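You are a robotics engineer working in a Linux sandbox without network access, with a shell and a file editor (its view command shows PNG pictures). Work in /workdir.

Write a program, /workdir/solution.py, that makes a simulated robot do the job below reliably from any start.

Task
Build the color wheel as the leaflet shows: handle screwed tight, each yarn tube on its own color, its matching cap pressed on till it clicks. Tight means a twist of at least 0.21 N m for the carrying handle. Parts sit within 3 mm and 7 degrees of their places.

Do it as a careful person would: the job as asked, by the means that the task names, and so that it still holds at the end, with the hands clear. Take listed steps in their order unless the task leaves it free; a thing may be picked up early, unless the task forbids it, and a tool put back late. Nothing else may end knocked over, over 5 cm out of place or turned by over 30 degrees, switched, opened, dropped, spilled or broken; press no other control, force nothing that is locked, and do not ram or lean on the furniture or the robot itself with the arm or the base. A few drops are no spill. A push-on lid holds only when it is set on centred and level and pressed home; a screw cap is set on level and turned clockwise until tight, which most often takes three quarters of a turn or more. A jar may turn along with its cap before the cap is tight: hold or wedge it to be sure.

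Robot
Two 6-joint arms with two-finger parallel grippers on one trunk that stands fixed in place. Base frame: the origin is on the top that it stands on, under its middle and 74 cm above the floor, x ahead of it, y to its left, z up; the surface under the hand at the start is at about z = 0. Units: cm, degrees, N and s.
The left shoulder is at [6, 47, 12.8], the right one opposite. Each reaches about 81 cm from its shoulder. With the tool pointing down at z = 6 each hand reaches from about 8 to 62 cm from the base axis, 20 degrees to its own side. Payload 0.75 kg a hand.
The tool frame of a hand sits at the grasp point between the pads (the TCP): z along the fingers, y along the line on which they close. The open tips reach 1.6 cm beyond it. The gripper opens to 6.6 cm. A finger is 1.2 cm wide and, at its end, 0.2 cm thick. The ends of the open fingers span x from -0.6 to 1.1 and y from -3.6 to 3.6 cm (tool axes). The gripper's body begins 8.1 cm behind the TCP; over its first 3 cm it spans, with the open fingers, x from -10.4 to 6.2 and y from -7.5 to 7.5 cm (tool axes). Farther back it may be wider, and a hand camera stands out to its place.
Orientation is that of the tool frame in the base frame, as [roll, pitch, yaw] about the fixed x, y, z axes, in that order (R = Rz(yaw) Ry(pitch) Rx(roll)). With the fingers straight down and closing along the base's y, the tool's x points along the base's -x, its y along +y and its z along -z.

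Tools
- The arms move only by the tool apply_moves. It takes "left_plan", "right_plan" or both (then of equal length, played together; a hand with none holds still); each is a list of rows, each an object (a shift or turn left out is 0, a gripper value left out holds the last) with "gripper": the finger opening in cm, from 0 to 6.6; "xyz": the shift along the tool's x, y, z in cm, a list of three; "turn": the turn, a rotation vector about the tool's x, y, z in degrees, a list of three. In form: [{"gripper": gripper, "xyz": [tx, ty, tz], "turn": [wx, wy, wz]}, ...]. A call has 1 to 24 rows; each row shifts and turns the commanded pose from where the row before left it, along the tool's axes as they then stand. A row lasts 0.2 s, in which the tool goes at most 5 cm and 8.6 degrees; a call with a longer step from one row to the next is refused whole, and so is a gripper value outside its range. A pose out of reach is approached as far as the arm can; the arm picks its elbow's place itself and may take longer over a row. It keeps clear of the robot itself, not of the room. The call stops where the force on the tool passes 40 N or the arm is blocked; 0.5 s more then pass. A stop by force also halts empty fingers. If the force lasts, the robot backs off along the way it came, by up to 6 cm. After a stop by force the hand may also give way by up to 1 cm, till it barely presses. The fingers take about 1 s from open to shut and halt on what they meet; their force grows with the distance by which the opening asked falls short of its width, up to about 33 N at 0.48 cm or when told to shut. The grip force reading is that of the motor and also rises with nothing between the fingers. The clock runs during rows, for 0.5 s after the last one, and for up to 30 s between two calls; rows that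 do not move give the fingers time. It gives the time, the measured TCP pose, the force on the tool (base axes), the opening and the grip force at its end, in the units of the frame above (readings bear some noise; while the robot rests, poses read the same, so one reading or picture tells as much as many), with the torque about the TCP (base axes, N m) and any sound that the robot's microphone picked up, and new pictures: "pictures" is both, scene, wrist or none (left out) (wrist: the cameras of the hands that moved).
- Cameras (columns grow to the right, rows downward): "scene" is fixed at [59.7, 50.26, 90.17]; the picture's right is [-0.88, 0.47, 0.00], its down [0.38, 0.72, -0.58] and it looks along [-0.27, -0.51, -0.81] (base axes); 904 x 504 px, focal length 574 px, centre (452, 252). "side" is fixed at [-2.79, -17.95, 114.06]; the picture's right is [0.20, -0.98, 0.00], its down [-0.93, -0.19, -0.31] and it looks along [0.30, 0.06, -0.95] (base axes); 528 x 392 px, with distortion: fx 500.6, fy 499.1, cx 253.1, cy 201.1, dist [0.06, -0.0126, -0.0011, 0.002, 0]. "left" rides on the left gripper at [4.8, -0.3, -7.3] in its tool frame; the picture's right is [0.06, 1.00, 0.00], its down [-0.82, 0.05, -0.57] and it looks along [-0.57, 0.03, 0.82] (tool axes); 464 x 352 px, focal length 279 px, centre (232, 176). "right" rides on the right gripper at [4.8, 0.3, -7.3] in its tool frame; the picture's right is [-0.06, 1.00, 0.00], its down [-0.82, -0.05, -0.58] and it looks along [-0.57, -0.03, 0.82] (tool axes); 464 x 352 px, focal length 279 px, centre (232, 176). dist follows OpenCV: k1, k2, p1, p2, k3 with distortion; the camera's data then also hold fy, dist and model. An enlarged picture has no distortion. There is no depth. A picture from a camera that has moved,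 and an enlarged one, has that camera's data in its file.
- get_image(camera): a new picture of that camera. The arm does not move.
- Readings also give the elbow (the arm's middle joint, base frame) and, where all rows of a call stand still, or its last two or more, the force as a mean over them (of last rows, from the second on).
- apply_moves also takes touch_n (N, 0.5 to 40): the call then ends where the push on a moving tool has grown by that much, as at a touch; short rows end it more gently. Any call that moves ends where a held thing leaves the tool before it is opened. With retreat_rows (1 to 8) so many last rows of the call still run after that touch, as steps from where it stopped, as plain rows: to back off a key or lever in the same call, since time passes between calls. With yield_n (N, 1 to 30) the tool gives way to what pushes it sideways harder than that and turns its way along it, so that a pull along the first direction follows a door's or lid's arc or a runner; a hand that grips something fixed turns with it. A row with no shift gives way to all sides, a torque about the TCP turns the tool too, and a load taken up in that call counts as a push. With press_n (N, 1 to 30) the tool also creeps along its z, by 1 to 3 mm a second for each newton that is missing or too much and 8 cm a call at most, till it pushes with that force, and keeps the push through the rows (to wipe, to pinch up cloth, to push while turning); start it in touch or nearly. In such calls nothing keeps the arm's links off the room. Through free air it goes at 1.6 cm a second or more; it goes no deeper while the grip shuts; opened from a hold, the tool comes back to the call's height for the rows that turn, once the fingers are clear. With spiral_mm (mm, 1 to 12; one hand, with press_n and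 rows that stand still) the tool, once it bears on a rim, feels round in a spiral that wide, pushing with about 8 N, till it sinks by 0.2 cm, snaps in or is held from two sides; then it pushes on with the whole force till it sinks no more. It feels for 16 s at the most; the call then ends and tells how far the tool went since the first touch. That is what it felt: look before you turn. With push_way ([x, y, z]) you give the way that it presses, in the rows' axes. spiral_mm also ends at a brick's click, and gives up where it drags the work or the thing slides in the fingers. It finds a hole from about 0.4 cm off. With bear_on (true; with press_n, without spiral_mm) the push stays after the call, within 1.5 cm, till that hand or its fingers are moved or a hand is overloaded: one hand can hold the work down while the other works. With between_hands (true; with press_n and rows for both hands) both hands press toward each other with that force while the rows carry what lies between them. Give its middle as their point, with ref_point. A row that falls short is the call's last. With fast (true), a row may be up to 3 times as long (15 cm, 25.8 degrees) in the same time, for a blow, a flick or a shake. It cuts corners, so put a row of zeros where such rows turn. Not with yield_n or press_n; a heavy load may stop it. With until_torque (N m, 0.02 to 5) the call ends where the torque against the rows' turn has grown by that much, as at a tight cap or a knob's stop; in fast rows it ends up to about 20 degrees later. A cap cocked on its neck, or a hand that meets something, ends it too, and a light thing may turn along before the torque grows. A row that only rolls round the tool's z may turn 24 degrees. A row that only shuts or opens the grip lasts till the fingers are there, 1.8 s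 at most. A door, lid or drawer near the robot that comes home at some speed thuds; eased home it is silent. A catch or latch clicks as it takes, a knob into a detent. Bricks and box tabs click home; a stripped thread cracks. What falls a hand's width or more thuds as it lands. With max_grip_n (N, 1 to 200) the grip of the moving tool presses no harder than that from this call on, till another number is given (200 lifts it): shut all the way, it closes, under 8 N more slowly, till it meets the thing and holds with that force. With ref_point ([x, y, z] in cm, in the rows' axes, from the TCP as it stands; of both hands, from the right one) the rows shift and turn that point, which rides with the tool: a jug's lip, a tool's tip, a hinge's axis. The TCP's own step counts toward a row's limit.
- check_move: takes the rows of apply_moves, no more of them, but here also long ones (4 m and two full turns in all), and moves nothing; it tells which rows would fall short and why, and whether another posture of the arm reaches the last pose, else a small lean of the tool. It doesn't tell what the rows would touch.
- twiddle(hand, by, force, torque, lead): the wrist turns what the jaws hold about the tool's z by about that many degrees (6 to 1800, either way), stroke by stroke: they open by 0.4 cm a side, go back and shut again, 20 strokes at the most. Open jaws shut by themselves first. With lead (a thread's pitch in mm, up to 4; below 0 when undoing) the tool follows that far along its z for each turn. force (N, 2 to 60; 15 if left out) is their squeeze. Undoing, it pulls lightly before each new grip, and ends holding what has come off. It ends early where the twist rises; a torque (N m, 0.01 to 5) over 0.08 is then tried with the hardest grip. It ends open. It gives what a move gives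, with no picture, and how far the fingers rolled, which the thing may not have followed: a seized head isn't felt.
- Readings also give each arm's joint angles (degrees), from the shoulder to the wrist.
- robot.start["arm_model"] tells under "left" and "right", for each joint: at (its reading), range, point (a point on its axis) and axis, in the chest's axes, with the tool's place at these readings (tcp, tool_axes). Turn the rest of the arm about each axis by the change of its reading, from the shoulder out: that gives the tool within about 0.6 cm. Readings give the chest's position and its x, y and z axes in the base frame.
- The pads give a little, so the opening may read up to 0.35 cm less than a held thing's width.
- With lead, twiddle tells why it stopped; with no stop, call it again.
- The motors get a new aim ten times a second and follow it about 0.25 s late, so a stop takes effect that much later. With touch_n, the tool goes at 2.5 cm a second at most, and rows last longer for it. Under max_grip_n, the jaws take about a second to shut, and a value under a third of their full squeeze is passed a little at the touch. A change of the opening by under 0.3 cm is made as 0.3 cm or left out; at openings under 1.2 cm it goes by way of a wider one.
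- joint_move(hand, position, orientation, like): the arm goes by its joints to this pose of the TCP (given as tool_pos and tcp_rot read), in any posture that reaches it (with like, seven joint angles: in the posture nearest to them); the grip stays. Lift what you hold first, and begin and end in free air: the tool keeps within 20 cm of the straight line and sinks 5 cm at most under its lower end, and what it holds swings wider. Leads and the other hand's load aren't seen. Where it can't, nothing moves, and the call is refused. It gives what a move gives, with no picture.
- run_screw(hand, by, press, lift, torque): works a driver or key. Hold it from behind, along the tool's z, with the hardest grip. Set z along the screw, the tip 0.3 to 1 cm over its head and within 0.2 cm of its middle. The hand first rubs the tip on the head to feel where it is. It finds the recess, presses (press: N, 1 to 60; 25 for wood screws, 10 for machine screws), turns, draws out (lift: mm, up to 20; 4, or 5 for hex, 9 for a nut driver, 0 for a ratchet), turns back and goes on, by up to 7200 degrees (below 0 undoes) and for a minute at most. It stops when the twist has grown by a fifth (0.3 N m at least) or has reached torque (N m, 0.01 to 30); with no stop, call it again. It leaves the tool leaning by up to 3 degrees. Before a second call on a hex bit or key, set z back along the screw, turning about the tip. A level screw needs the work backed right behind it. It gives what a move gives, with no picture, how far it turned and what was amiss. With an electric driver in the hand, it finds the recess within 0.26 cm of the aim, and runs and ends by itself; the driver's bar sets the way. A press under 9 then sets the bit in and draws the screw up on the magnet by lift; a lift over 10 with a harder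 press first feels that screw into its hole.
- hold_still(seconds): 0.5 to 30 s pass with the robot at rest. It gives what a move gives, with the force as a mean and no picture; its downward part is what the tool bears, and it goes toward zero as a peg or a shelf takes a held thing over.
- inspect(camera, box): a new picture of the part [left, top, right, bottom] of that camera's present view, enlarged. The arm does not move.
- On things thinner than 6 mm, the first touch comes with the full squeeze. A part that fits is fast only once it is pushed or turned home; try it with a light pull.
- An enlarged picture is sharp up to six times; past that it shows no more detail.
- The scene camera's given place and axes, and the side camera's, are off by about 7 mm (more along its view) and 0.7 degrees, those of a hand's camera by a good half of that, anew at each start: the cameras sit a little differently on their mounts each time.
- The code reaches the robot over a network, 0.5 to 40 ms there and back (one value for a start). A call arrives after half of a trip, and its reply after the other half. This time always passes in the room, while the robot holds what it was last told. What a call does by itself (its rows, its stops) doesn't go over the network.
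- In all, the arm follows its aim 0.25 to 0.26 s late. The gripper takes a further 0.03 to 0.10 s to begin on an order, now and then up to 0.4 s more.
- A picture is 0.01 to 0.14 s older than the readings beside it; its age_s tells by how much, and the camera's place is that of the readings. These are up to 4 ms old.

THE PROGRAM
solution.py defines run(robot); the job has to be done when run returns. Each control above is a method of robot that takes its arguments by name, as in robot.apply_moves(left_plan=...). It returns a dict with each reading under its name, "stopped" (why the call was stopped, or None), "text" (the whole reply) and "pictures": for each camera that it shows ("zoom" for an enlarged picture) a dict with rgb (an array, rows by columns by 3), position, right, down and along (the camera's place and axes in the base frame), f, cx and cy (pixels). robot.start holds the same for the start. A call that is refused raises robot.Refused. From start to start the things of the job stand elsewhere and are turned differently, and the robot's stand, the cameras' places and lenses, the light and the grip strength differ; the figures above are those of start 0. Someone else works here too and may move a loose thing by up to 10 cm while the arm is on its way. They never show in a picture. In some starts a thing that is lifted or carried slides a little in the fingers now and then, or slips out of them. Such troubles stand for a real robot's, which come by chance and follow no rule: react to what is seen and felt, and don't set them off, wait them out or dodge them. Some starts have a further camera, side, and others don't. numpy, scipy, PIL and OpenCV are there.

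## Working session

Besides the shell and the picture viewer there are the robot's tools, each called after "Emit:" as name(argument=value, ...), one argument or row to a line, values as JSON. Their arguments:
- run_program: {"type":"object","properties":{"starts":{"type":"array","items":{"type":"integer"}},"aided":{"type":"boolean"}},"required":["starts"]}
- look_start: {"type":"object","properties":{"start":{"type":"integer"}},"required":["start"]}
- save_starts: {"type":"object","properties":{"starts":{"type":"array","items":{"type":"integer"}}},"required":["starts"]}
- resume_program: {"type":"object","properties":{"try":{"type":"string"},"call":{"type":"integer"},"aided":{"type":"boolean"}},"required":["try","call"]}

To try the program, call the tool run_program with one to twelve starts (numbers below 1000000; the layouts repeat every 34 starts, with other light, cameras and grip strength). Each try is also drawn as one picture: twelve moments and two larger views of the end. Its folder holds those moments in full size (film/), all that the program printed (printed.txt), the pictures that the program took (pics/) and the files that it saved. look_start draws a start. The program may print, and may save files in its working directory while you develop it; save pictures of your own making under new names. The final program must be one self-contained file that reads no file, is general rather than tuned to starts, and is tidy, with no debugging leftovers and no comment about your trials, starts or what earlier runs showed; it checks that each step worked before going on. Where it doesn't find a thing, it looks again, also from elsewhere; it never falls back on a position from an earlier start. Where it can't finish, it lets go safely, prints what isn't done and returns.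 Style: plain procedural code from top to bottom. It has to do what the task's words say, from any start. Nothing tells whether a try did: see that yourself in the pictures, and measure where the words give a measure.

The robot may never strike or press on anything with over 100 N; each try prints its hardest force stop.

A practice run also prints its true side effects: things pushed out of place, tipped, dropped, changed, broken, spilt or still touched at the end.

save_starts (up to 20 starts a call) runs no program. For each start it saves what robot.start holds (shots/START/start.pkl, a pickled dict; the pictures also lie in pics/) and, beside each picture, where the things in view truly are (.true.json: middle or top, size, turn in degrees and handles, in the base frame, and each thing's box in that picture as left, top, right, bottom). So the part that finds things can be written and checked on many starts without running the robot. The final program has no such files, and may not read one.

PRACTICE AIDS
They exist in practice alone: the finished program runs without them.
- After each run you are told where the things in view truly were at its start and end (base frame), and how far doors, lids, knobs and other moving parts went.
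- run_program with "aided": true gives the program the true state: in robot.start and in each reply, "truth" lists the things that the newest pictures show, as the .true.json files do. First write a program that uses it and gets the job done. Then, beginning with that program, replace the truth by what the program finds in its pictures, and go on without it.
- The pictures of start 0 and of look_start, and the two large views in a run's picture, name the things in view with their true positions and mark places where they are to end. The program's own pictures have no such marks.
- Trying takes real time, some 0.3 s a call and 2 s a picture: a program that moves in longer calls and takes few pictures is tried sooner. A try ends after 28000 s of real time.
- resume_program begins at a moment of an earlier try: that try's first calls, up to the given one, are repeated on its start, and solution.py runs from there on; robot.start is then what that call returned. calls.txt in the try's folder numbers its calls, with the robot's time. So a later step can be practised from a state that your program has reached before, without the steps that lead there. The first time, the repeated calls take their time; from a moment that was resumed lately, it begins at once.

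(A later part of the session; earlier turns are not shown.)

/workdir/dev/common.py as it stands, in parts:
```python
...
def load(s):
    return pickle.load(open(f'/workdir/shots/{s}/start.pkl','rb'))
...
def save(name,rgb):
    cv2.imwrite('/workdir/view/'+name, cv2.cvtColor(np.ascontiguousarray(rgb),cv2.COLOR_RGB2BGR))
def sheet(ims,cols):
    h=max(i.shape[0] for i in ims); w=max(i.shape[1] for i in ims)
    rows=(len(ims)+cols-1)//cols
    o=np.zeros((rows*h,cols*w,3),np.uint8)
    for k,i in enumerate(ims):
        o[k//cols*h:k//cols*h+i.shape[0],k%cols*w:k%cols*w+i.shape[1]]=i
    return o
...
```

View /workdir/view/o.png

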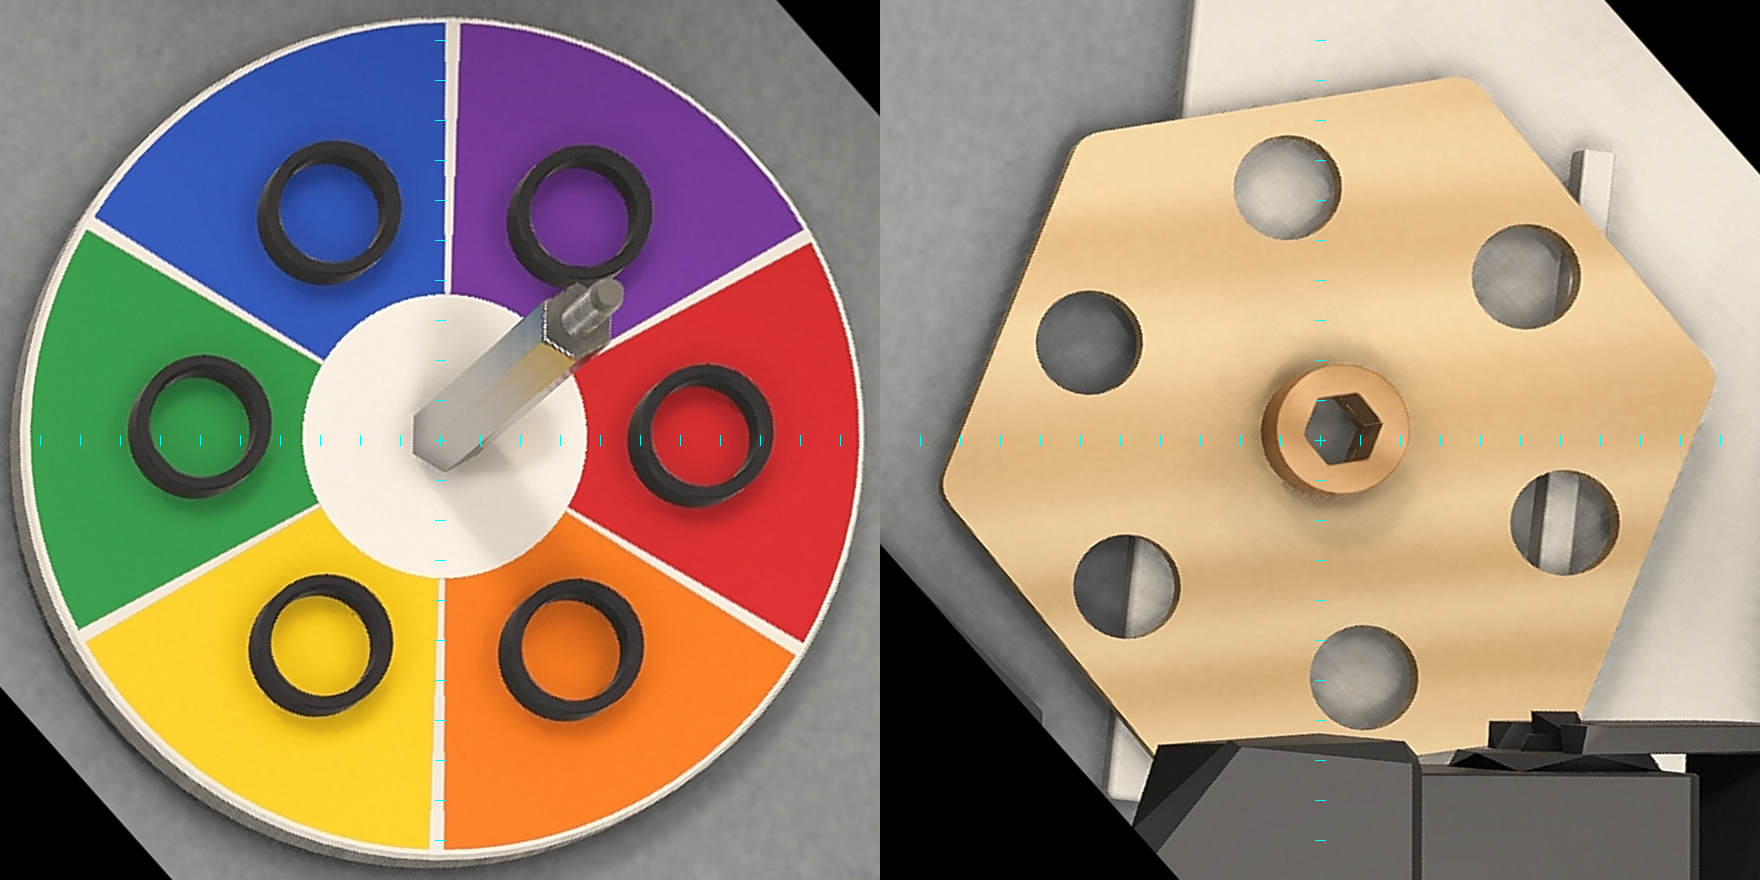

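```bash
cd /workdir/dev; cat > kin0.py <<'E'
import numpy as np, math
from scipy.spatial.transform import Rotation
SIGN={'left':np.array([-1,1,1,-1,1,-1.]),'right':np.ones(6)}
SHOULDER={'left':np.array([6,47,12.8]),'right':np.array([6,-47,12.8])}
L1,L2,L3,BEND=30.585,30.0,20.0,11.227
LOW=np.array([-175,-104,2,-175,-105,-175.]); HIGH=np.array([175,70,178,175,126,175.])
def rx(a):
    c,s=math.cos(math.radians(a)),math.sin(math.radians(a)); return np.array([[1,0,0],[0,c,-s],[0,s,c]])
def ry(a):
    c,s=math.cos(math.radians(a)),math.sin(math.radians(a)); return np.array([[c,0,s],[0,1,0],[-s,0,c]])
def rz(a):
    c,s=math.cos(math.radians(a)),math.sin(math.radians(a)); return np.array([[c,-s,0],[s,c,0],[0,0,1]])
def rotv(v): return Rotation.from_rotvec(v,degrees=True).as_matrix()
def vrot(R): return Rotation.from_matrix(R).as_rotvec(degrees=True)
def wrap(a): return (a+180)%360-180
def fk(h,q):
    W=rz(q[0]); e=SHOULDER[h]+L1*(W@ry(q[1]+BEND))[:,2]; F=W@ry(q[1]+q[2]); w=e+L2*F[:,2]
    R=F@rz(q[3])@ry(q[4])@rz(q[5]); return w+L3*R[:,2],R
def ik(h,p,R,near=None):
    w=p-L3*R[:,2]-SHOULDER[h]; r=math.hypot(w[0],w[1]); d=math.hypot(r,w[2])
    if d>L1+L2-0.01 or d<8: return None
    q0=math.degrees(math.atan2(w[1],w[0]))
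    a=math.degrees(math.atan2(r,w[2]))
    up=a-math.degrees(math.acos((L1*L1+d*d-L2*L2)/(2*L1*d))); fo=a+math.degrees(math.acos((L2*L2+d*d-L1*L1)/(2*L2*d)))
    M=(rz(q0)@ry(fo)).T@R
    q4=math.degrees(math.acos(np.clip(M[2,2],-1,1))); q3=math.degrees(math.atan2(M[1,2],M[0,2])); q5=math.degrees(math.atan2(M[2,1],-M[2,0]))
    A=np.array([q0,up-BEND,fo-up+BEND,q3,q4,q5]); B=A.copy(); B[3]=wrap(q3+180); B[4]=-q4; B[5]=wrap(q5+180)
    if near is None: return A
    return A if np.abs(A-near).sum()<=np.abs(B-near).sum() else B
def readq(r,h): return np.delete(np.array(r[h+'_joint angles']),2)*SIGN[h]
def readpose(r,h): return np.array(r[h+'_tool_pos']),Rotation.from_euler('xyz',r[h+'_tcp_rot'],degrees=True).as_matrix()
E
python3 -c "
from common import *; from kin0 import *
for s in (0,1,4,9):
  d=load(s)
  for h in ('left','right'):
    q=readq(d,h); p,R=fk(h,q); P,RR=readpose(d,h); print(np.round(p-P,2),np.round(vrot(R.T@RR),2), np.round(ik(h,P,RR)-q,2))
    c=d['pictures'][h]; C=np.stack([c['right'],c['down'],c['along']],1); print('   cam',np.round(RR.T@(c['position']-P),2), np.round(RR.T@C,4).T.tolist(), c['f'],c['cx'],c['cy'])
  m=d['arm_model']['right']; P=np.array(m['point']); print(np.linalg.norm(P[3]-P[1]),np.linalg.norm(P[5]-P[3]),np.linalg.norm(P[5]-m['tcp']))
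"
cat > ../solution.py <<'E'
import sys; sys.path.insert(0,'/workdir/dev')
import numpy as np, pickle, time
from kin0 import *
def run(robot):
    T={t['name']:t for t in robot.start['truth']} if isinstance(robot.start['truth'],list) else {t['name']:t for t in robot.start['truth']['things']}
    B=np.array(T['color wheel base']['centre']); B[2]=0.6
    cmd={}; log=[]
    rng=np.random.default_rng(int(B[0]*10))
    def goq(h,q1,**k):
        q0=cmd[h]; n=1
        while True:
            P=[fk(h,q0+(q1-q0)*i/n) for i in range(n+1)]
            rows=[{'xyz':list(P[i][1].T@(P[i+1][0]-P[i][0])),'turn':list(vrot(P[i][1].T@P[i+1][1]))} for i in range(n)]
            if max(np.linalg.norm(r['xyz']) for r in rows)<4.9 and max(np.linalg.norm(r['turn']) for r in rows)<8.5: break
            n+=1
        for i in range(0,n,24):
            r=robot.apply_moves(**{h+'_plan':rows[i:i+24]},**(k if i+24>=n else {}))
        cmd[h]=q1; return r
    park=np.array([0,-35,100,0,100,0.])
    for h in ('left','right'):
        p,R=fk(h,park); 
        r=robot.joint_move(hand=h,position=list(p),orientation=list(Rotation.from_matrix(R).as_euler('xyz',degrees=True)),like=list(np.insert(park*SIGN[h],2,0)))
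        print(r['time_s'],readq(r,h),r['stopped']); cmd[h]=park.copy()
    for h in ('left','right'):
        Q=[]
        while len(Q)<22:
            az=rng.uniform(-180,180); tilt=rng.uniform(0,45); roll=rng.uniform(-180,180); dist=rng.uniform(24,36)
            C=rz(az)@ry(180+tilt)@rz(roll)
            R=C@ry(35); cp=B+rng.normal(0,2,3)*[1,1,0]+C[:,0]*-2-dist*C[:,2]
            p=cp-R@[4.8,0,-7.3]
            q=ik(h,p,R)
            if q is None or (q<LOW+8).any() or (q>HIGH-8).any() or q[4]<20 or q[2]<25: continue
            pts=[p,p-L3*R[:,2],p+R@[-10.4,0,-9]]
            if min(x[2] for x in pts)<17 or max(x[0] for x in pts)>48 or min(np.hypot(*x[:2]) for x in pts)<17: continue
            Q.append(q)
        order=[]; c=cmd[h]
        while Q:
            i=int(np.argmin([np.abs(q-c).max() for q in Q])); c=Q.pop(i); order.append(c)
        for q in order:
            r=goq(h,q)
            r=robot.apply_moves(**{h+'_plan':[{}]},pictures='wrist')
            print(h,r['time_s'],np.round(q,1),np.round(readq(r,h)-q,1),r['stopped'])
            log.append(dict(h=h,cmd=q,r={k:v for k,v in r.items() if k not in('truth',)}))
        goq(h,park)
    pickle.dump(dict(log=log,T=T),open('log.pkl','wb'))
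E
```

```text
[-0.02 -0.02  0.03] [-0.09 -0.01 -0.09] [ 0.01  0.03  0.01  0.06  0.01 -0.07]
   cam [ 4.71 -0.34 -7.25] [[0.0585, 0.9983, 0.0004], [-0.8172, 0.0482, -0.5743], [-0.5734, 0.0332, 0.8187]] 279.4 232.0 176.0
[-0.   -0.04 -0.01] [-0.01 -0.01 -0.01] [ 0.03  0.07 -0.12 -0.    0.03  0.02]
   cam [ 4.77  0.31 -7.23] [[-0.0618, 0.998, -0.0003], [-0.8168, -0.0508, -0.5747], [-0.5736, -0.0352, 0.8184]] 279.4 232.0 176.0
30.585967370675068 30.003043178984363 19.975172089371345
[0.03 0.01 0.  ] [-0.07  0.08  0.01] [-0.04  0.05 -0.05 -0.01  0.1  -0.04]
   cam [ 4.78 -0.33 -7.26] [[0.0588, 0.9983, -0.0005], [-0.8159, 0.0478, -0.5762], [-0.5751, 0.0342, 0.8173]] 279.4 232.0 176.0
[-0.   -0.01 -0.01] [-0.   -0.1   0.04] [ 0.04 -0.02  0.02 -0.09 -0.05  0.04]
   cam [ 4.76  0.32 -7.2 ] [[-0.0616, 0.9982, -0.0004], [-0.8165, -0.0506, -0.575], [-0.574, -0.035, 0.8181]] 279.4 232.0 176.0
30.586080167291787 30.000164999546254 19.975217145252767
[ 0.01  0.01 -0.06] [ 0.03 -0.08 -0.07] [-0.02 -0.04 -0.07  0.    0.03 -0.09]
   cam [ 4.82 -0.34 -7.22] [[0.0599, 0.9983, -0.0022], [-0.8169, 0.0479, -0.5747], [-0.5737, 0.0362, 0.8184]] 279.4 232.0 176.0
[ 0.02 -0.01 -0.02] [ 0.   -0.    0.01] [ 0.03 -0.04  0.   -0.    0.04  0.04]
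   cam [ 4.76  0.29 -7.24] [[-0.0584, 0.9983, -0.0025], [-0.8169, -0.0491, -0.5748], [-0.5739, -0.0315, 0.8183]] 279.4 232.0 176.0
30.59393730790465 29.99444115165342 19.974045659304977
[-0.01  0.04 -0.05] [ 0.05 -0.09  0.07] [-0.06  0.03 -0.13  0.01  0.    0.01]
   cam [ 4.76 -0.33 -7.26] [[0.0604, 0.9982, -0.0002], [-0.8169, 0.0493, -0.5746], [-0.5736, 0.0349, 0.8183]] 279.4 232.0 176.0
[ 0.04 -0.02 -0.04] [ 0.05  0.   -0.01] [ 0.06  0.2  -0.48 -0.02  0.32  0.04]
   cam [ 4.77  0.28 -7.24] [[-0.06, 0.9982, -0.0009], [-0.8167, -0.0496, -0.5747], [-0.5738, -0.0337, 0.8183]] 279.4 232.0 176.0
30.587062624580348 30.000608327165633 19.97617080423573
```

Emit:
run_program(
  starts=[4,8,10,23],
  aided=true,
)

```text
start 4: the program ran to its end; ended at 125 s after 94 calls; force stops 0; side effects: none; picture: runs/005_start4/film.png
truly, at the start (base frame, cm): color wheel base middle [34.2, 1.8, 4.3], turned -91.0 degrees; long spacer middle [33.3, -22.2, 2.9], turned -34.0 degrees; tube guide plate middle [23.0, -35.8, 2.1], turned 9.0 degrees; red yarn tube middle [27.7, 27.2, 5.6], turned -82.0 degrees; orange yarn tube middle [27.3, 32.1, 5.6], turned -105.0 degrees; yellow yarn tube middle [23.3, 20.3, 5.6], turned 142.0 degrees; green yarn tube middle [29.2, 38.9, 5.6], turned -119.0 degrees; blue yarn tube middle [35.9, 29.6, 5.6], turned -88.0 degrees; purple yarn tube middle [45.3, 34.8, 5.6], turned 18.0 degrees; carrying handle middle [44.2, -36.3, 2.3], turned -150.0 degrees; red tube cap middle [29.8, 20.1, 1.6], turned -150.0 degrees; orange tube cap middle [39.8, 42.7, 1.6], turned 149.0 degrees; yellow tube cap middle [37.6, 15.9, 1.6], turned -15.0 degrees; green tube cap middle [45.6, 18.6, 1.6], turned 110.0 degrees; blue tube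 cap middle [18.9, 35.0, 1.6], turned -55.0 degrees; purple tube cap middle [46.1, 42.3, 1.4], turned 132.0 degrees
truly, at the end (base frame, cm): color wheel base middle [34.2, 1.8, 4.3], turned -91.0 degrees; long spacer middle [33.3, -22.2, 2.9], turned -34.0 degrees; tube guide plate middle [23.0, -35.8, 2.1], turned 9.0 degrees; red yarn tube middle [27.7, 27.2, 5.6], turned -82.0 degrees; orange yarn tube middle [27.3, 32.1, 5.6], turned -105.0 degrees; yellow yarn tube middle [23.3, 20.3, 5.6], turned 142.0 degrees; green yarn tube middle [29.2, 38.9, 5.6], turned -119.0 degrees; blue yarn tube middle [35.9, 29.6, 5.6], turned -88.0 degrees; purple yarn tube middle [45.3, 34.8, 5.6], turned 18.0 degrees; carrying handle middle [44.2, -36.3, 2.3], turned -150.0 degrees; red tube cap middle [29.8, 20.1, 1.6], turned -150.0 degrees; orange tube cap middle [39.8, 42.7, 1.6], turned 149.0 degrees; yellow tube cap middle [37.6, 15.9, 1.6], turned -15.0 degrees; green tube cap middle [45.6, 18.6, 1.6], turned 110.0 degrees; blue tube cap middle [18.9, 35.0, 1.6], turned -55.0 degrees; purple tube cap middle [46.1, 42.3, 1.4], turned 132.0 degrees
 69.5  18.6  80.3  83.5] [-0.3  0.3  1.2  0.3 -0.1 -0.6] None
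left 43.2 [-70.7  20.1  78.9  32.9  69.2  95.6] [ 0.1  0.7  0.2 -0.3  0.1 -0.3] None
left 45.0 [-57.5  28.2  60.   12.7  82.6 102.3] [-0.2  0.6  0.5 -0.1  0.4 -0. ] None
left 46.9 [-66.7  37.3  41.4  28.6 102.2  84. ] [ 0.2  0.1  1.9 -0.3 -0.5 -0.2] None
left 48.8 [-75.2  31.1  46.3  38.6  98.3 100.6] [ 0.2  1.7  0.8 -0.4 -0.1 -0.6] None
left 51.0 [-62.7  -4.3 100.8  25.1  45.5 120.9] [ 0.1  1.3 -0.1 -0.7  0.4  0.4] None
left 53.7 [-73.7  38.3  47.7  30.6  82.2 159.6] [ 0.2 -0.   2.  -0.4 -0.6 -0.5] None
right 64.1 [ 42.7  30.4  45.6  33.9 107.4  54. ] [ 0.   1.   0.  -0.2  0.3  0.1] None
right 66.1 [45.7 39.  47.1 35.8 97.5 82.5] [-0.3  0.8 -0.5 -0.2  0.3  0.1] None
right 68.0 [41.7 27.8 53.8 42.5 90.4 97.6] [ 0.2  2.2 -0.6 -0.4  0.7  0.1] None
right 70.5 [ 70.8  13.8  76.6   0.3  62.5 110.6] [-0.3  1.5  0.4  0.4  0.2 -0.7] None
right 73.3 [ 53.8  10.7  86.8  19.3  46.8 142.4] [ 0.   1.7  0.5  0.1 -0.1 -0.9] None
right 74.8 [ 54.6   7.   91.8  18.4  41.  146.2] [-0.4  1.7  0.1  0.   0.4 -0.5] None
right 76.6 [ 56.4  20.1  62.3  16.9  71.4 145. ] [-0.2  0.5  1.1 -0.  -0.2  0.2] None
right 78.9 [ 47.6  35.1  45.6  24.4  75.1 163.9] [-0.1  0.3  1.3 -0.1 -0.3 -0.7] None
right 80.7 [ 39.5  37.3  54.7  42.8  75.6 143.4] [-0.2  0.3  0.8 -0.2 -0.2 -0.2] None
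right 86.2 [ 64.6  35.1  39.2  -0.3 115.1  18.5] [-0.3  2.1  0.8  0.1 -0.1  0.3] None
right 89.8 [ 71.9  -1.6 100.7 -33.9  68.4 -36.9] [-0.2  1.6  0.   0.3  0.3  0.6] None
right 92.3 [ 67.6  13.1  74.5 -29.3  71.9 -92.1] [ 0.4  0.4  1.3 -0.2 -0.1  0.4] None
right 94.0 [  61.    30.6   54.6  -20.    78.1 -104.3] [ 0.   0.5  1.2  0.1 -0.1  0.2] None
right 95.8 [  68.7   38.9   38.3  -26.3   86.  -123.5] [-0.1  0.3  1.8  0.4 -0.2  0.6] None
right 97.5 [  67.    22.1   69.3  -19.9   64.  -130.1] [ 0.3  1.8  0.6  0.2 -0.   0.4] None
right 99.1 [  66.4   10.3   75.5  -20.9   63.5 -140.6] [0.1 1.6 0.4 0.3 0.  0. ] None
right 101.5 [  51.7    5.7   92.4   -5.    43.5 -128.7] [ 0.1  1.7  0.4  0.1 -0.2 -0.1] None
right 103.7 [  56.9   29.1   50.8   -4.4   71.9 -164.4] [-0.3  0.1  1.9 -0.  -0.8  0.2] None
right 106.2 [  35.7   32.2   47.    16.3   87.3 -144.8] [ 0.3  0.8  0.4 -0.3  0.   0.3] None
right 108.8 [ 62.4  43.1  34.5 -21.8 103.9 -83.7] [ 0.1  0.4  1.3  0.3 -0.5 -0.4] None
right 111.4 [ 49.4  33.8  42.2  -0.4 103.5 -54.2] [ 0.4  2.2  0.2 -0.1 -0.1 -0.2] None
right 116.8 [  77.2    5.2  100.   -48.5   36.6 -146.5] [-0.3  1.5  0.5 -0.1 -0.1  0.6] None

start 8: the program ran to its end; ended at 122 s after 94 calls; force stops 0; side effects: none; picture: runs/005_start8/film.png
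truly, at the start (base frame, cm): color wheel base middle [34.4, 7.4, 4.3], turned -19.0 degrees; long spacer middle [46.4, -12.3, 2.9], turned -73.0 degrees; tube guide plate middle [19.7, -23.0, 1.8], turned 158.0 degrees; red yarn tube middle [36.1, 28.2, 5.6], turned 2.0 degrees; orange yarn tube middle [36.8, 32.5, 5.6], turned -90.0 degrees; yellow yarn tube middle [23.7, 27.9, 5.6], turned -59.0 degrees; green yarn tube middle [29.0, 38.0, 5.6], turned -38.0 degrees; blue yarn tube middle [45.7, 52.0, 5.6], turned 137.0 degrees; purple yarn tube middle [24.2, 53.0, 5.6], turned 94.0 degrees; carrying handle middle [45.1, -27.3, 2.3], turned -124.0 degrees; red tube cap middle [18.7, 26.2, 1.2], turned -89.0 degrees; orange tube cap middle [36.3, 52.5, 1.6], turned 56.0 degrees; yellow tube cap middle [27.6, 32.7, 1.6], turned 175.0 degrees; green tube cap middle [27.9, 43.5, 1.6], turned 90.0 degrees; blue tube cap middle [23.3, 47.5, 1.6], turned -90.0 degrees; purple tube cap middle [29.6, 27.0, 1.6], turned 113.0 degrees
truly, at the end (base frame, cm): color wheel base middle [34.4, 7.4, 4.3], turned -19.0 degrees; long spacer middle [46.4, -12.3, 2.9], turned -73.0 degrees; tube guide plate middle [19.7, -23.0, 1.8], turned 158.0 degrees; red yarn tube middle [36.1, 28.2, 5.6], turned 2.0 degrees; orange yarn tube middle [36.8, 32.5, 5.6], turned -90.0 degrees; yellow yarn tube middle [23.7, 27.9, 5.6], turned -59.0 degrees; green yarn tube middle [29.0, 38.0, 5.6], turned -38.0 degrees; blue yarn tube middle [45.7, 52.0, 5.6], turned 137.0 degrees; purple yarn tube middle [24.2, 53.0, 5.6], turned 94.0 degrees; carrying handle middle [45.1, -27.3, 2.3], turned -124.0 degrees; red tube cap middle [18.7, 26.2, 1.2], turned -89.0 degrees; orange tube cap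 middle [36.3, 52.5, 1.6], turned 56.0 degrees; yellow tube cap middle [27.6, 32.7, 1.6], turned 175.0 degrees; green tube cap middle [27.9, 43.5, 1.6], turned 90.0 degrees; blue tube cap middle [23.3, 47.5, 1.6], turned -90.0 degrees; purple tube cap middle [29.6, 27.0, 1.6], turned 113.0 degrees
.4  0.4  0.5 -0.1  0.4] None
left 47.4 [ -41.     3.8  100.2  -32.4   51.8 -119.2] [ 0.4  1.2  0.5 -0.6  0.1  0.9] None
left 49.2 [ -57.6    3.5   85.    -7.    71.8 -135.5] [ 0.3  1.   1.7 -0.2 -0.5  0.5] None
left 51.7 [ -40.5   -0.8   94.   -21.4   56.6 -158.1] [-0.2  1.4  0.1  0.1  0.2  0.3] None
left 53.7 [ -16.2   -0.3  111.2  -62.3   57.2 -123. ] [-0.3  1.1 -0.   0.2 -0.   0.1] None
left 57.4 [-43.1 -12.2 121.2 -41.   53.8 -57.8] [ 0.1  0.7  0.3  0.1 -0.1 -0.4] None
left 61.3 [ -68.3   36.1   48.6   15.2   89.6 -166.3] [ 0.1 -0.1  2.2 -0.2 -0.8  0.4] None
right 68.7 [59.4 12.3 74.   8.4 87.9 27.6] [-0.1  0.3  1.1 -0.2  0.1 -0.5] None
right 70.7 [ 40.6  31.6  47.5  26.5 112.   -1.3] [ 0.   0.7  0.7 -0.5  0.   0.5] None
right 72.8 [ 68.4  40.7  30.1  -1.6 112.1  22.8] [ 0.2  0.4  1.5  0.1 -0.5 -0.4] None
right 75.3 [ 55.5  32.2  47.1   2.9  97.3 -32.5] [ 0.2  1.8  0.5 -0.1 -0.   0.4] None
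right 78.5 [ 56.9   5.6  96.2  -5.6  45.2 -94.7] [-0.3  1.6  0.2 -0.1  0.1  0.7] None
right 81.4 [  73.9   27.8   67.2  -30.7   54.9 -125.6] [-0.1  0.4  1.4  0.1 -0.3  0.6] None
right 83.0 [  60.5   26.6   63.4   -8.2   56.5 -144.6] [-0.3  1.4  0.9 -0.  -0.1  0.1] None
right 84.7 [  63.4   22.1   73.7   -8.9   49.6 -154.7] [-0.2  1.9  0.3  0.3 -0.1  0.1] None
right 86.5 [  68.4   14.    76.1  -13.9   49.  -165.5] [-0.2  1.8 -0.   0.2  0.5  0.5] None
right 88.2 [  68.3   35.    49.7  -14.4   62.9 -154.9] [-0.2  0.2  1.8 -0.2 -0.4 -0. ] None
right 90.3 [  68.    37.8   28.3  -21.1   91.6 -137.1] [ 0.1  0.6  0.8  0.3  0.2 -0.3] None
right 91.9 [  75.    40.3   34.3  -31.6   87.9 -115.2] [ 0.   0.5  0.4  0.4 -0.  -0.5] None
right 94.6 [  73.7   -0.3  103.3  -41.4   31.4 -132. ] [ 0.2  1.7  0.2 -0.1  0.2  0.6] None
right 103.8 [49.8 38.  35.5 34.1 95.7 86.2] [ 0.3  1.   0.4 -0.2  0.3 -0.4] None
right 105.5 [54.8 29.2 55.2 29.2 81.2 97.3] [-0.1  2.3 -0.3 -0.2  0.5 -0.3] None
right 107.5 [ 55.2  18.   70.8  27.8  66.5 119.7] [-0.4  1.9  0.1  0.   0.1 -0.7] None
right 109.4 [ 53.8  40.9  44.3  26.4  74.2 132.2] [ 0.1  0.1  1.9  0.2 -0.6 -0.8] None
right 111.1 [ 51.5  35.   40.   18.8  80.8 146.2] [-0.1  2.1  0.9  0.2  0.1 -0.6] None
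right 112.7 [ 58.6  34.2  45.2  11.8  72.2 146.2] [ 0.1  2.3 -0.2  0.1  0.6 -0.3] None
right 114.4 [ 63.2  23.6  57.5   1.9  60.8 162.5] [-0.3  2.   0.3  0.2  0.1 -0.8] None
right 116.6 [ 71.9  12.1  86.1  -0.3  43.8 132. ] [-0.3  1.8  0.   0.1  0.2  0.5] None
right 118.6 [ 61.9   3.8 105.1  19.7  22.1 124. ] [ 0.2  1.6  0.1 -0.5  0.2  0.2] None

start 10: the program ran to its end; ended at 116 s after 95 calls; force stops 0; side effects: none; picture: runs/005_start10/film.png
truly, at the start (base frame, cm): color wheel base middle [23.1, -4.3, 4.3], turned 95.0 degrees; long spacer middle [27.0, -44.8, 2.9], turned -9.0 degrees; tube guide plate middle [40.8, -41.7, 2.3], turned -1.0 degrees; red yarn tube middle [19.9, 29.5, 5.6], turned -177.0 degrees; orange yarn tube middle [24.2, 25.2, 5.6], turned -51.0 degrees; yellow yarn tube middle [30.4, 32.2, 5.6], turned -180.0 degrees; green yarn tube middle [50.3, 19.0, 4.3], turned -72.0 degrees; blue yarn tube middle [52.9, 36.6, 1.3], turned -87.0 degrees; purple yarn tube middle [30.3, 37.0, 5.6], turned 61.0 degrees; carrying handle middle [37.1, -23.9, 2.0], turned 54.0 degrees; red tube cap middle [26.7, 14.9, 1.6], turned -9.0 degrees; orange tube cap middle [29.0, 22.1, 1.6], turned 81.0 degrees; yellow tube cap middle [35.4, 12.9, 1.6], turned -29.0 degrees; green tube cap middle [19.3, 17.7, 1.4], turned 31.0 degrees; blue tube cap middle [42.5, 37.5, 1.6], turned 32.0 degrees; purple tube cap middle [23.0, 34.7, 1.6], turned 64.0 degrees
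truly, at the end (base frame, cm): color wheel base middle [23.1, -4.3, 4.3], turned 95.0 degrees; long spacer middle [27.0, -44.8, 2.9], turned -9.0 degrees; tube guide plate middle [40.8, -41.7, 2.3], turned -1.0 degrees; red yarn tube middle [19.9, 29.5, 5.6], turned -177.0 degrees; orange yarn tube middle [24.2, 25.2, 5.6], turned -51.0 degrees; yellow yarn tube middle [30.4, 32.2, 5.6], turned -180.0 degrees; green yarn tube middle [50.3, 19.0, 4.3], turned -72.0 degrees; blue yarn tube middle [52.9, 36.6, 1.3], turned -87.0 degrees; purple yarn tube middle [30.3, 37.0, 5.6], turned 61.0 degrees; carrying handle middle [37.1, -23.9, 2.0], turned 54.0 degrees; red tube cap middle [26.7, 14.9, 1.6], turned -9.0 degrees; orange tube cap middle [29.0, 22.1, 1.6], turned 81.0 degrees; yellow tube cap middle [35.4, 12.9, 1.6], turned -29.0 degrees; green tube cap middle [19.3, 17.7, 1.4], turned 31.0 degrees; blue tube cap middle [42.5, 37.5, 1.6], turned 32.0 degrees; purple tube cap middle [23.0, 34.7, 1.6], turned 64.0 degrees
9  -32.8   32.6 -152.6] [-0.2  1.3 -0.   0.4  0.7  0.4] None
left 35.7 [ -68.5   12.4   89.6   -9.4   41.5 -163.2] [ 0.3  0.5  1.6 -0.2 -0.7  0.7] None
left 38.0 [ -50.2   32.4   60.5  -32.5   70.8 -162.9] [-0.2  0.4  1.1  0.5  0.   0.2] None
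left 45.4 [-57.6  27.6  61.4  -9.2  97.1  51.3] [ 0.3  1.9  0.3  0.1  0.2 -0.3] None
left 49.7 [-66.7  12.6  78.4  -2.3  58.6 156.8] [ 0.2  1.4  0.4  0.1  0.4 -0.4] None
left 51.5 [-75.3   8.1  81.2  12.1  56.3 156.9] [ 0.3  1.5  0.3 -0.1  0.1 -0.2] None
left 53.3 [-72.2  -2.7  98.5   5.8  38.9 165.8] [-0.4  1.4  0.4  0.3  0.2 -0.6] None
right 63.0 [ 46.4  12.3  77.5  26.  110.2   1.2] [-0.4  0.8 -0.1 -0.4  0.5 -0.1] None
right 64.5 [ 51.6  15.1  77.3  22.8 105.3   5.4] [-0.2  0.9  0.   0.   0.4 -0.4] None
right 66.5 [66.6  0.9 95.2  8.5 84.8 32.5] [-0.2  1.4 -0.1  0.3 -0.  -0.4] None
right 69.1 [ 65.8   2.6  90.9  -5.1  85.9 -22. ] [0.4 0.3 1.  0.  0.1 0.3] None
right 71.0 [ 66.3  14.3  68.3  -6.8 106.  -44.3] [-0.1  0.4  0.6  0.1  0.1  0.1] None
right 72.6 [ 59.2  13.   76.9  -1.7  93.1 -52.7] [-0.   1.6 -0.1 -0.   0.3 -0.1] None
right 77.1 [  99.9  -14.8  116.7  -55.2   59.8 -100.7] [-0.4  1.3 -0.2  0.4  0.1  0.4] None
right 78.7 [109.3 -17.  128.7 -70.1  63.5 -81.6] [-0.3  1.2 -0.4  0.7 -0.  -0.5] None
right 81.1 [  79.8   -5.2   96.7  -26.8   59.  -142.6] [ 0.4  0.4  0.8 -0.1  0.2  0.3] None
right 82.7 [  71.9    3.9   91.7  -16.7   51.9 -153.2] [ 0.3  0.   1.6 -0.2  0.1  0.3] None
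right 84.6 [  72.5   13.3   84.4  -13.2   64.4 -144.8] [-0.1  0.7  1.  -0.2 -0.3  0.2] None
right 86.6 [  73.8   -8.5  112.   -16.8   38.2 -154.7] [-0.3  1.5  0.1  0.1 -0.1  0.5] None
right 90.1 [  48.3  -21.3  130.5    3.9   32.3 -106.8] [ 0.1  0.8  0.  -0.4  0.4 -0.5] None
right 92.6 [  59.5   25.4   61.4   -4.9   95.5 -108.2] [-0.3  0.7  0.3 -0.1  0.4 -0.1] None
right 99.7 [55.1 21.4 71.9 35.9 86.8 98.5] [ 0.4  1.8  0.  -0.4  0.  -0.2] None
right 101.3 [49.4 16.5 66.1 36.1 94.8 99.4] [ 0.6  2.2  0.  -0.3 -0.1  0.4] None
right 103.2 [ 54.8  14.7  76.8  24.8  80.1 110.5] [ 0.2  1.8 -0.1 -0.1 -0.1 -0. ] None
right 105.0 [ 55.   -1.5  92.8  27.2  63.3 126.8] [ 0.1  1.5 -0.3 -0.5  0.2  0. ] None
right 106.7 [ 52.8  15.4  73.1  27.4  75.  138.1] [ 0.6 -0.2  1.8 -0.5 -0.4  0.1] None
right 108.5 [ 43.   26.4  53.5  39.9  98.9 116.7] [ 0.1  0.3  1.1 -0.3 -0.1  0.2] None
right 110.4 [ 33.4  14.1  80.8  48.4  85.5 106.8] [ 0.4  1.5 -0.2 -0.5  0.2  0.6] None
right 112.8 [ 70.2  15.9  74.8   3.3  72.9 160.8] [-0.   0.6  0.9  0.1  0.2 -0.2] None

start 23: the program ran to its end; ended at 116 s after 93 calls; force stops 0; side effects: none; picture: runs/005_start23/film.png
truly, at the start (base frame, cm): color wheel base middle [29.2, -2.4, 4.3], turned 17.0 degrees; long spacer middle [41.8, -24.9, 2.9], turned 122.0 degrees; tube guide plate middle [24.8, -38.7, 2.1], turned 50.0 degrees; red yarn tube middle [30.9, 35.2, 5.6], turned 99.0 degrees; orange yarn tube middle [35.4, 18.6, 5.6], turned -2.0 degrees; yellow yarn tube middle [53.6, 42.8, 1.2], turned -90.0 degrees; green yarn tube middle [25.3, 22.0, 5.6], turned -70.0 degrees; blue yarn tube middle [38.4, 41.5, 5.6], turned -127.0 degrees; purple yarn tube middle [32.5, 29.9, 5.6], turned 95.0 degrees;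 carrying handle middle [42.2, -37.7, 2.3], turned -177.0 degrees; red tube cap middle [24.5, 15.4, 1.4], turned 96.0 degrees; orange tube cap middle [29.5, 43.5, 1.6], turned 47.0 degrees; yellow tube cap middle [32.0, 23.8, 1.6], turned -122.0 degrees; green tube cap middle [20.1, 24.9, 1.6], turned -179.0 degrees; blue tube cap middle [23.2, 41.8, 1.6], turned 149.0 degrees; purple tube cap middle [24.8, 34.5, 1.6], turned -176.0 degrees
truly, at the end (base frame, cm): color wheel base middle [29.2, -2.4, 4.3], turned 17.0 degrees; long spacer middle [41.8, -24.9, 2.9], turned 122.0 degrees; tube guide plate middle [24.8, -38.7, 2.1], turned 50.0 degrees; red yarn tube middle [30.9, 35.2, 5.6], turned 99.0 degrees; orange yarn tube middle [35.4, 18.6, 5.6], turned -2.0 degrees; yellow yarn tube middle [53.6, 42.8, 1.2], turned -90.0 degrees; green yarn tube middle [25.3, 22.0, 5.6], turned -70.0 degrees; blue yarn tube middle [38.4, 41.5, 5.6], turned -127.0 degrees; purple yarn tube middle [32.5, 29.9, 5.6], turned 95.0 degrees; carrying handle middle [42.2, -37.7, 2.3], turned -177.0 degrees; red tube cap middle [24.5, 15.4, 1.4], turned 96.0 degrees; orange tube cap middle [29.5, 43.5, 1.6], turned 47.0 degrees; yellow tube cap middle [32.0, 23.8, 1.6], turned -122.0 degrees; green tube cap middle [20.1, 24.9, 1.6], turned -179.0 degrees; blue tube cap middle [23.2, 41.8, 1.6], turned 149.0 degrees; purple tube cap middle [24.8, 34.5, 1.6], turned -176.0 degrees
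 33.5  44.   -6.5 102.5  71.3] [ 0.3  0.6  0.9  0.3 -0.  -0. ] None
left 43.1 [-68.8  19.8  69.1  20.7  65.8 127.4] [-0.   1.8  0.4 -0.1  0.2 -0.6] None
left 44.8 [-67.6  24.3  69.6  14.6  59.9 138.3] [-0.   0.7  0.2 -0.1  0.3  0. ] None
left 46.5 [-73.1  29.8  47.4  18.9  78.5 143.1] [ 0.1  0.5  0.7 -0.5  0.3 -0.1] None
left 49.2 [-50.5   4.9 106.  -15.7  26.5 140.8] [-0.2  1.5  0.2  0.5  0.4 -0.2] None
left 51.1 [-49.7  -9.3 116.8 -15.8  24.6 155.9] [-0.   1.4 -0.  -0.1  0.3  0.2] None
left 53.2 [-67.3  -5.8 116.5  29.3  32.8  77.7] [ 0.2  0.3  0.5  0.2 -0.1 -0. ] None
right 61.1 [44.2 10.  88.  30.  90.5  6.6] [-0.4  0.2  1.3 -0.4 -0.  -0.5] None
right 63.0 [41.1 25.4 72.9 38.3 97.6 26.8] [ 0.2  0.4  1.1 -0.6 -0.1 -0.5] None
right 65.4 [ 69.5  -3.8 106.6   2.7  64.   42.3] [-0.2  1.2 -0.   0.1  0.3 -0.4] None
right 68.1 [ 72.   15.3  67.8  -9.9 106.1   1.8] [-0.3  0.4  1.2  0.3 -0.2  0.4] None
right 70.4 [ 71.8  26.7  63.1 -17.2  95.8 -38.6] [-0.   0.3  1.5  0.  -0.2  0.3] None
right 72.3 [ 53.8  24.8  53.5  -4.2 110.  -44.9] [ 0.   1.6  1.6 -0.2 -0.6  0.3] None
right 75.0 [ 71.   28.   64.5 -24.6  90.1 -71.5] [-0.2  0.7 -0.1  0.   0.2  0.2] None
right 76.9 [ 70.6  37.7  39.5 -23.1 101.7 -97.5] [ 0.1  0.8  0.8  0.1 -0.2  0.3] None
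right 78.8 [ 62.4  37.2  33.6 -16.4 115.8 -87.3] [ 0.1  0.9  1.2 -0.1 -0.3 -0.5] None
right 81.1 [  60.4   21.6   68.4  -10.    80.8 -120.7] [ 0.3  1.9  0.2 -0.2  0.2  0.3] None
right 82.9 [  70.7   14.4   71.7  -21.8   74.8 -126.1] [-0.2  1.4  0.5  0.2 -0.1  0.3] None
right 84.5 [  61.9   17.4   66.5  -11.7   72.8 -141.3] [-0.2 -0.1  2.1 -0.1 -0.8  0.4] None
right 86.4 [  59.    31.7   53.8    1.2   83.1 -155.5] [ 0.4  0.3  1.6 -0.1 -0.5  0.3] None
right 88.1 [  50.5   23.    69.6   12.6   67.1 -167. ] [ 0.1  1.8  0.4 -0.3 -0.2  0.3] None
right 90.4 [  70.4    1.6   90.5  -12.4   53.2 -164.6] [ 0.   1.5  0.3 -0.1 -0.   0.1] None
right 91.9 [  69.7   -2.9   95.1  -15.7   55.5 -157.8] [ 0.6  1.5  0.4 -0.2 -0.4  0.1] None
right 100.9 [38.5 25.  68.1 46.1 93.6 77.4] [ 0.3  0.3  1.  -0.4  0.  -0.4] None
right 103.0 [ 53.6  31.1  58.2  24.8  87.2 104.1] [ 0.1  0.1  1.7  0.  -0.5 -0.3] None
right 104.9 [ 66.8  16.9  75.5   7.6  64.5 121. ] [ 0.1  1.8  0.2 -0.2  0.2 -0.1] None
right 107.4 [ 52.7   6.2  83.5  19.6  64.5 151.4] [ 0.2  1.4  0.3 -0.   0.  -0.5] None
right 109.1 [ 55.9   2.9  92.5  10.6  51.1 160.9] [-0.3  1.4  0.5  0.2  0.  -0.5] None
right 112.8 [ 47.2  45.4  30.9  37.  110.4  87.5] [ 0.3 -0.1  2.  -0.6 -0.7  0. ] None
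```

```bash
cd /workdir; cat $(ls -d runs/* | tail -1)/printed.txt; ls -l --time-style=full-iso runs/*/log.pkl
```

```text
1.2 [-2.000e-01 -3.430e+01  9.980e+01 -1.000e-01  1.004e+02 -4.000e-01] None
2.5 [-1.000e-01 -3.440e+01  1.000e+02  3.000e-01  1.001e+02 -2.000e-01] None
left 6.3 [-42.1  17.8  68.1  -0.5 101.5  53.5] [ 0.3  0.5  1.   0.1 -0.1 -0.1] None
left 8.0 [-53.   27.   59.   10.7 107.3  49.2] [-0.   0.5  1.1 -0.1 -0.2  0.2] None
left 9.8 [-68.5  28.2  52.5  25.5 113.4  43.3] [ 0.1  0.5  1.3 -0.1 -0.3  0.1] None
left 11.9 [-65.1  26.9  62.1  23.1  93.3  67.6] [-0.3  1.8  0.1 -0.   0.1 -0.3] None
left 14.2 [-61.7 -14.3 109.5  20.4  71.   38.7] [-0.4  1.2  0.1  0.1  0.1  0.2] None
left 17.0 [-55.6  -7.4 109.8  20.8  48.  106. ] [-0.5  0.2  0.2  0.3  0.2 -1. ] None
left 20.9 [-90.  -18.  127.2  52.5  39.8 160.5] [ 0.4  1.   0.1 -0.5  0.  -0.5] None
left 29.2 [-74.9   5.6  85.9   9.7  91.3 -47.5] [-0.5  0.3  1.  -0.   0.1  0.4] None
left 31.1 [-56.9  23.2  66.7  -2.7  96.6 -48.9] [-0.1  0.4  1.2  0.1 -0.1  0.3] None
left 32.7 [-54.7  20.8  73.2 -11.5  89.7 -52.6] [-0.3  1.7  0.2  0.3 -0.1  0.3] None
left 35.0 [-38.4   3.7  86.6 -34.   88.4 -68.3] [-0.2  1.3  0.2  0.3  0.1  0.6] None
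left 36.8 [-35.1   1.7  89.1 -40.2  80.  -87.2] [-0.3  1.2  0.3  0.5 -0.   0.6] None
left 38.7 [ -35.7   10.2   82.8  -34.1   73.3 -109. ] [ 0.2  0.2  1.5  0.2 -0.3  0.7] None
left 40.8 [-38.1  22.6  67.2 -35.4  90.6 -91.7] [ 0.3  0.2  1.5  0.4 -0.2 -0.4] None
left 42.6 [-39.4  26.6  66.9 -34.5  98.5 -71.7] [ 0.3  0.2  1.3  0.1 -0.5 -0.3] None
left 45.3 [ -35.5   29.5   68.6  -44.2   83.5 -117.4] [-0.2  0.4  0.4  0.5 -0.1  0.4] None
left 47.4 [ -41.     3.8  100.2  -32.4   51.8 -119.2] [ 0.4  1.2  0.5 -0.6  0.1  0.9] None
left 49.2 [ -57.6    3.5   85.    -7.    71.8 -135.5] [ 0.3  1.   1.7 -0.2 -0.5  0.5] None
left 51.7 [ -40.5   -0.8   94.   -21.4   56.6 -158.1] [-0.2  1.4  0.1  0.1  0.2  0.3] None
left 53.7 [ -16.2   -0.3  111.2  -62.3   57.2 -123. ] [-0.3  1.1 -0.   0.2 -0.   0.1] None
left 57.4 [-43.1 -12.2 121.2 -41.   53.8 -57.8] [ 0.1  0.7  0.3  0.1 -0.1 -0.4] None
left 61.3 [ -68.3   36.1   48.6   15.2   89.6 -166.3] [ 0.1 -0.1  2.2 -0.2 -0.8  0.4] None
right 68.7 [59.4 12.3 74.   8.4 87.9 27.6] [-0.1  0.3  1.1 -0.2  0.1 -0.5] None
right 70.7 [ 40.6  31.6  47.5  26.5 112.   -1.3] [ 0.   0.7  0.7 -0.5  0.   0.5] None
right 72.8 [ 68.4  40.7  30.1  -1.6 112.1  22.8] [ 0.2  0.4  1.5  0.1 -0.5 -0.4] None
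right 75.3 [ 55.5  32.2  47.1   2.9  97.3 -32.5] [ 0.2  1.8  0.5 -0.1 -0.   0.4] None
right 78.5 [ 56.9   5.6  96.2  -5.6  45.2 -94.7] [-0.3  1.6  0.2 -0.1  0.1  0.7] None
right 81.4 [  73.9   27.8   67.2  -30.7   54.9 -125.6] [-0.1  0.4  1.4  0.1 -0.3  0.6] None
right 83.0 [  60.5   26.6   63.4   -8.2   56.5 -144.6] [-0.3  1.4  0.9 -0.  -0.1  0.1] None
right 84.7 [  63.4   22.1   73.7   -8.9   49.6 -154.7] [-0.2  1.9  0.3  0.3 -0.1  0.1] None
right 86.5 [  68.4   14.    76.1  -13.9   49.  -165.5] [-0.2  1.8 -0.   0.2  0.5  0.5] None
right 88.2 [  68.3   35.    49.7  -14.4   62.9 -154.9] [-0.2  0.2  1.8 -0.2 -0.4 -0. ] None
right 90.3 [  68.    37.8   28.3  -21.1   91.6 -137.1] [ 0.1  0.6  0.8  0.3  0.2 -0.3] None
right 91.9 [  75.    40.3   34.3  -31.6   87.9 -115.2] [ 0.   0.5  0.4  0.4 -0.  -0.5] None
right 94.6 [  73.7   -0.3  103.3  -41.4   31.4 -132. ] [ 0.2  1.7  0.2 -0.1  0.2  0.6] None
right 103.8 [49.8 38.  35.5 34.1 95.7 86.2] [ 0.3  1.   0.4 -0.2  0.3 -0.4] None
right 105.5 [54.8 29.2 55.2 29.2 81.2 97.3] [-0.1  2.3 -0.3 -0.2  0.5 -0.3] None
right 107.5 [ 55.2  18.   70.8  27.8  66.5 119.7] [-0.4  1.9  0.1  0.   0.1 -0.7] None
right 109.4 [ 53.8  40.9  44.3  26.4  74.2 132.2] [ 0.1  0.1  1.9  0.2 -0.6 -0.8] None
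right 111.1 [ 51.5  35.   40.   18.8  80.8 146.2] [-0.1  2.1  0.9  0.2  0.1 -0.6] None
right 112.7 [ 58.6  34.2  45.2  11.8  72.2 146.2] [ 0.1  2.3 -0.2  0.1  0.6 -0.3] None
right 114.4 [ 63.2  23.6  57.5   1.9  60.8 162.5] [-0.3  2.   0.3  0.2  0.1 -0.8] None
right 116.6 [ 71.9  12.1  86.1  -0.3  43.8 132. ] [-0.3  1.8  0.   0.1  0.2  0.5] None
right 118.6 [ 61.9   3.8 105.1  19.7  22.1 124. ] [ 0.2  1.6  0.1 -0.5  0.2  0.2] None
-rw-r--r-- 1 agent agent 21670128 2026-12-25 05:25:00.456040569 +0000 runs/005_start10/log.pkl
-rw-r--r-- 1 agent agent 21670274 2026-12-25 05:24:54.944040337 +0000 runs/005_start23/log.pkl
-rw-r--r-- 1 agent agent 21670175 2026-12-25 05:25:03.352040691 +0000 runs/005_start4/log.pkl
-rw-r--r-- 1 agent agent 21670237 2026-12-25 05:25:03.676040705 +0000 runs/005_start8/log.pkl
```

```bash
cd /workdir/dev; python3 -c "
from common import *
ims=[]
for s in (4,8,10,23):
    L=pickle.load(open(f'../runs/005_start{s}/log.pkl','rb'))['log']
    for i in (1,12,30): ims.append(L[i]['r']['pictures'][L[i]['h']]['rgb'])
save('o.png',sheet(ims,4))
"
```

```text
(no output)
```

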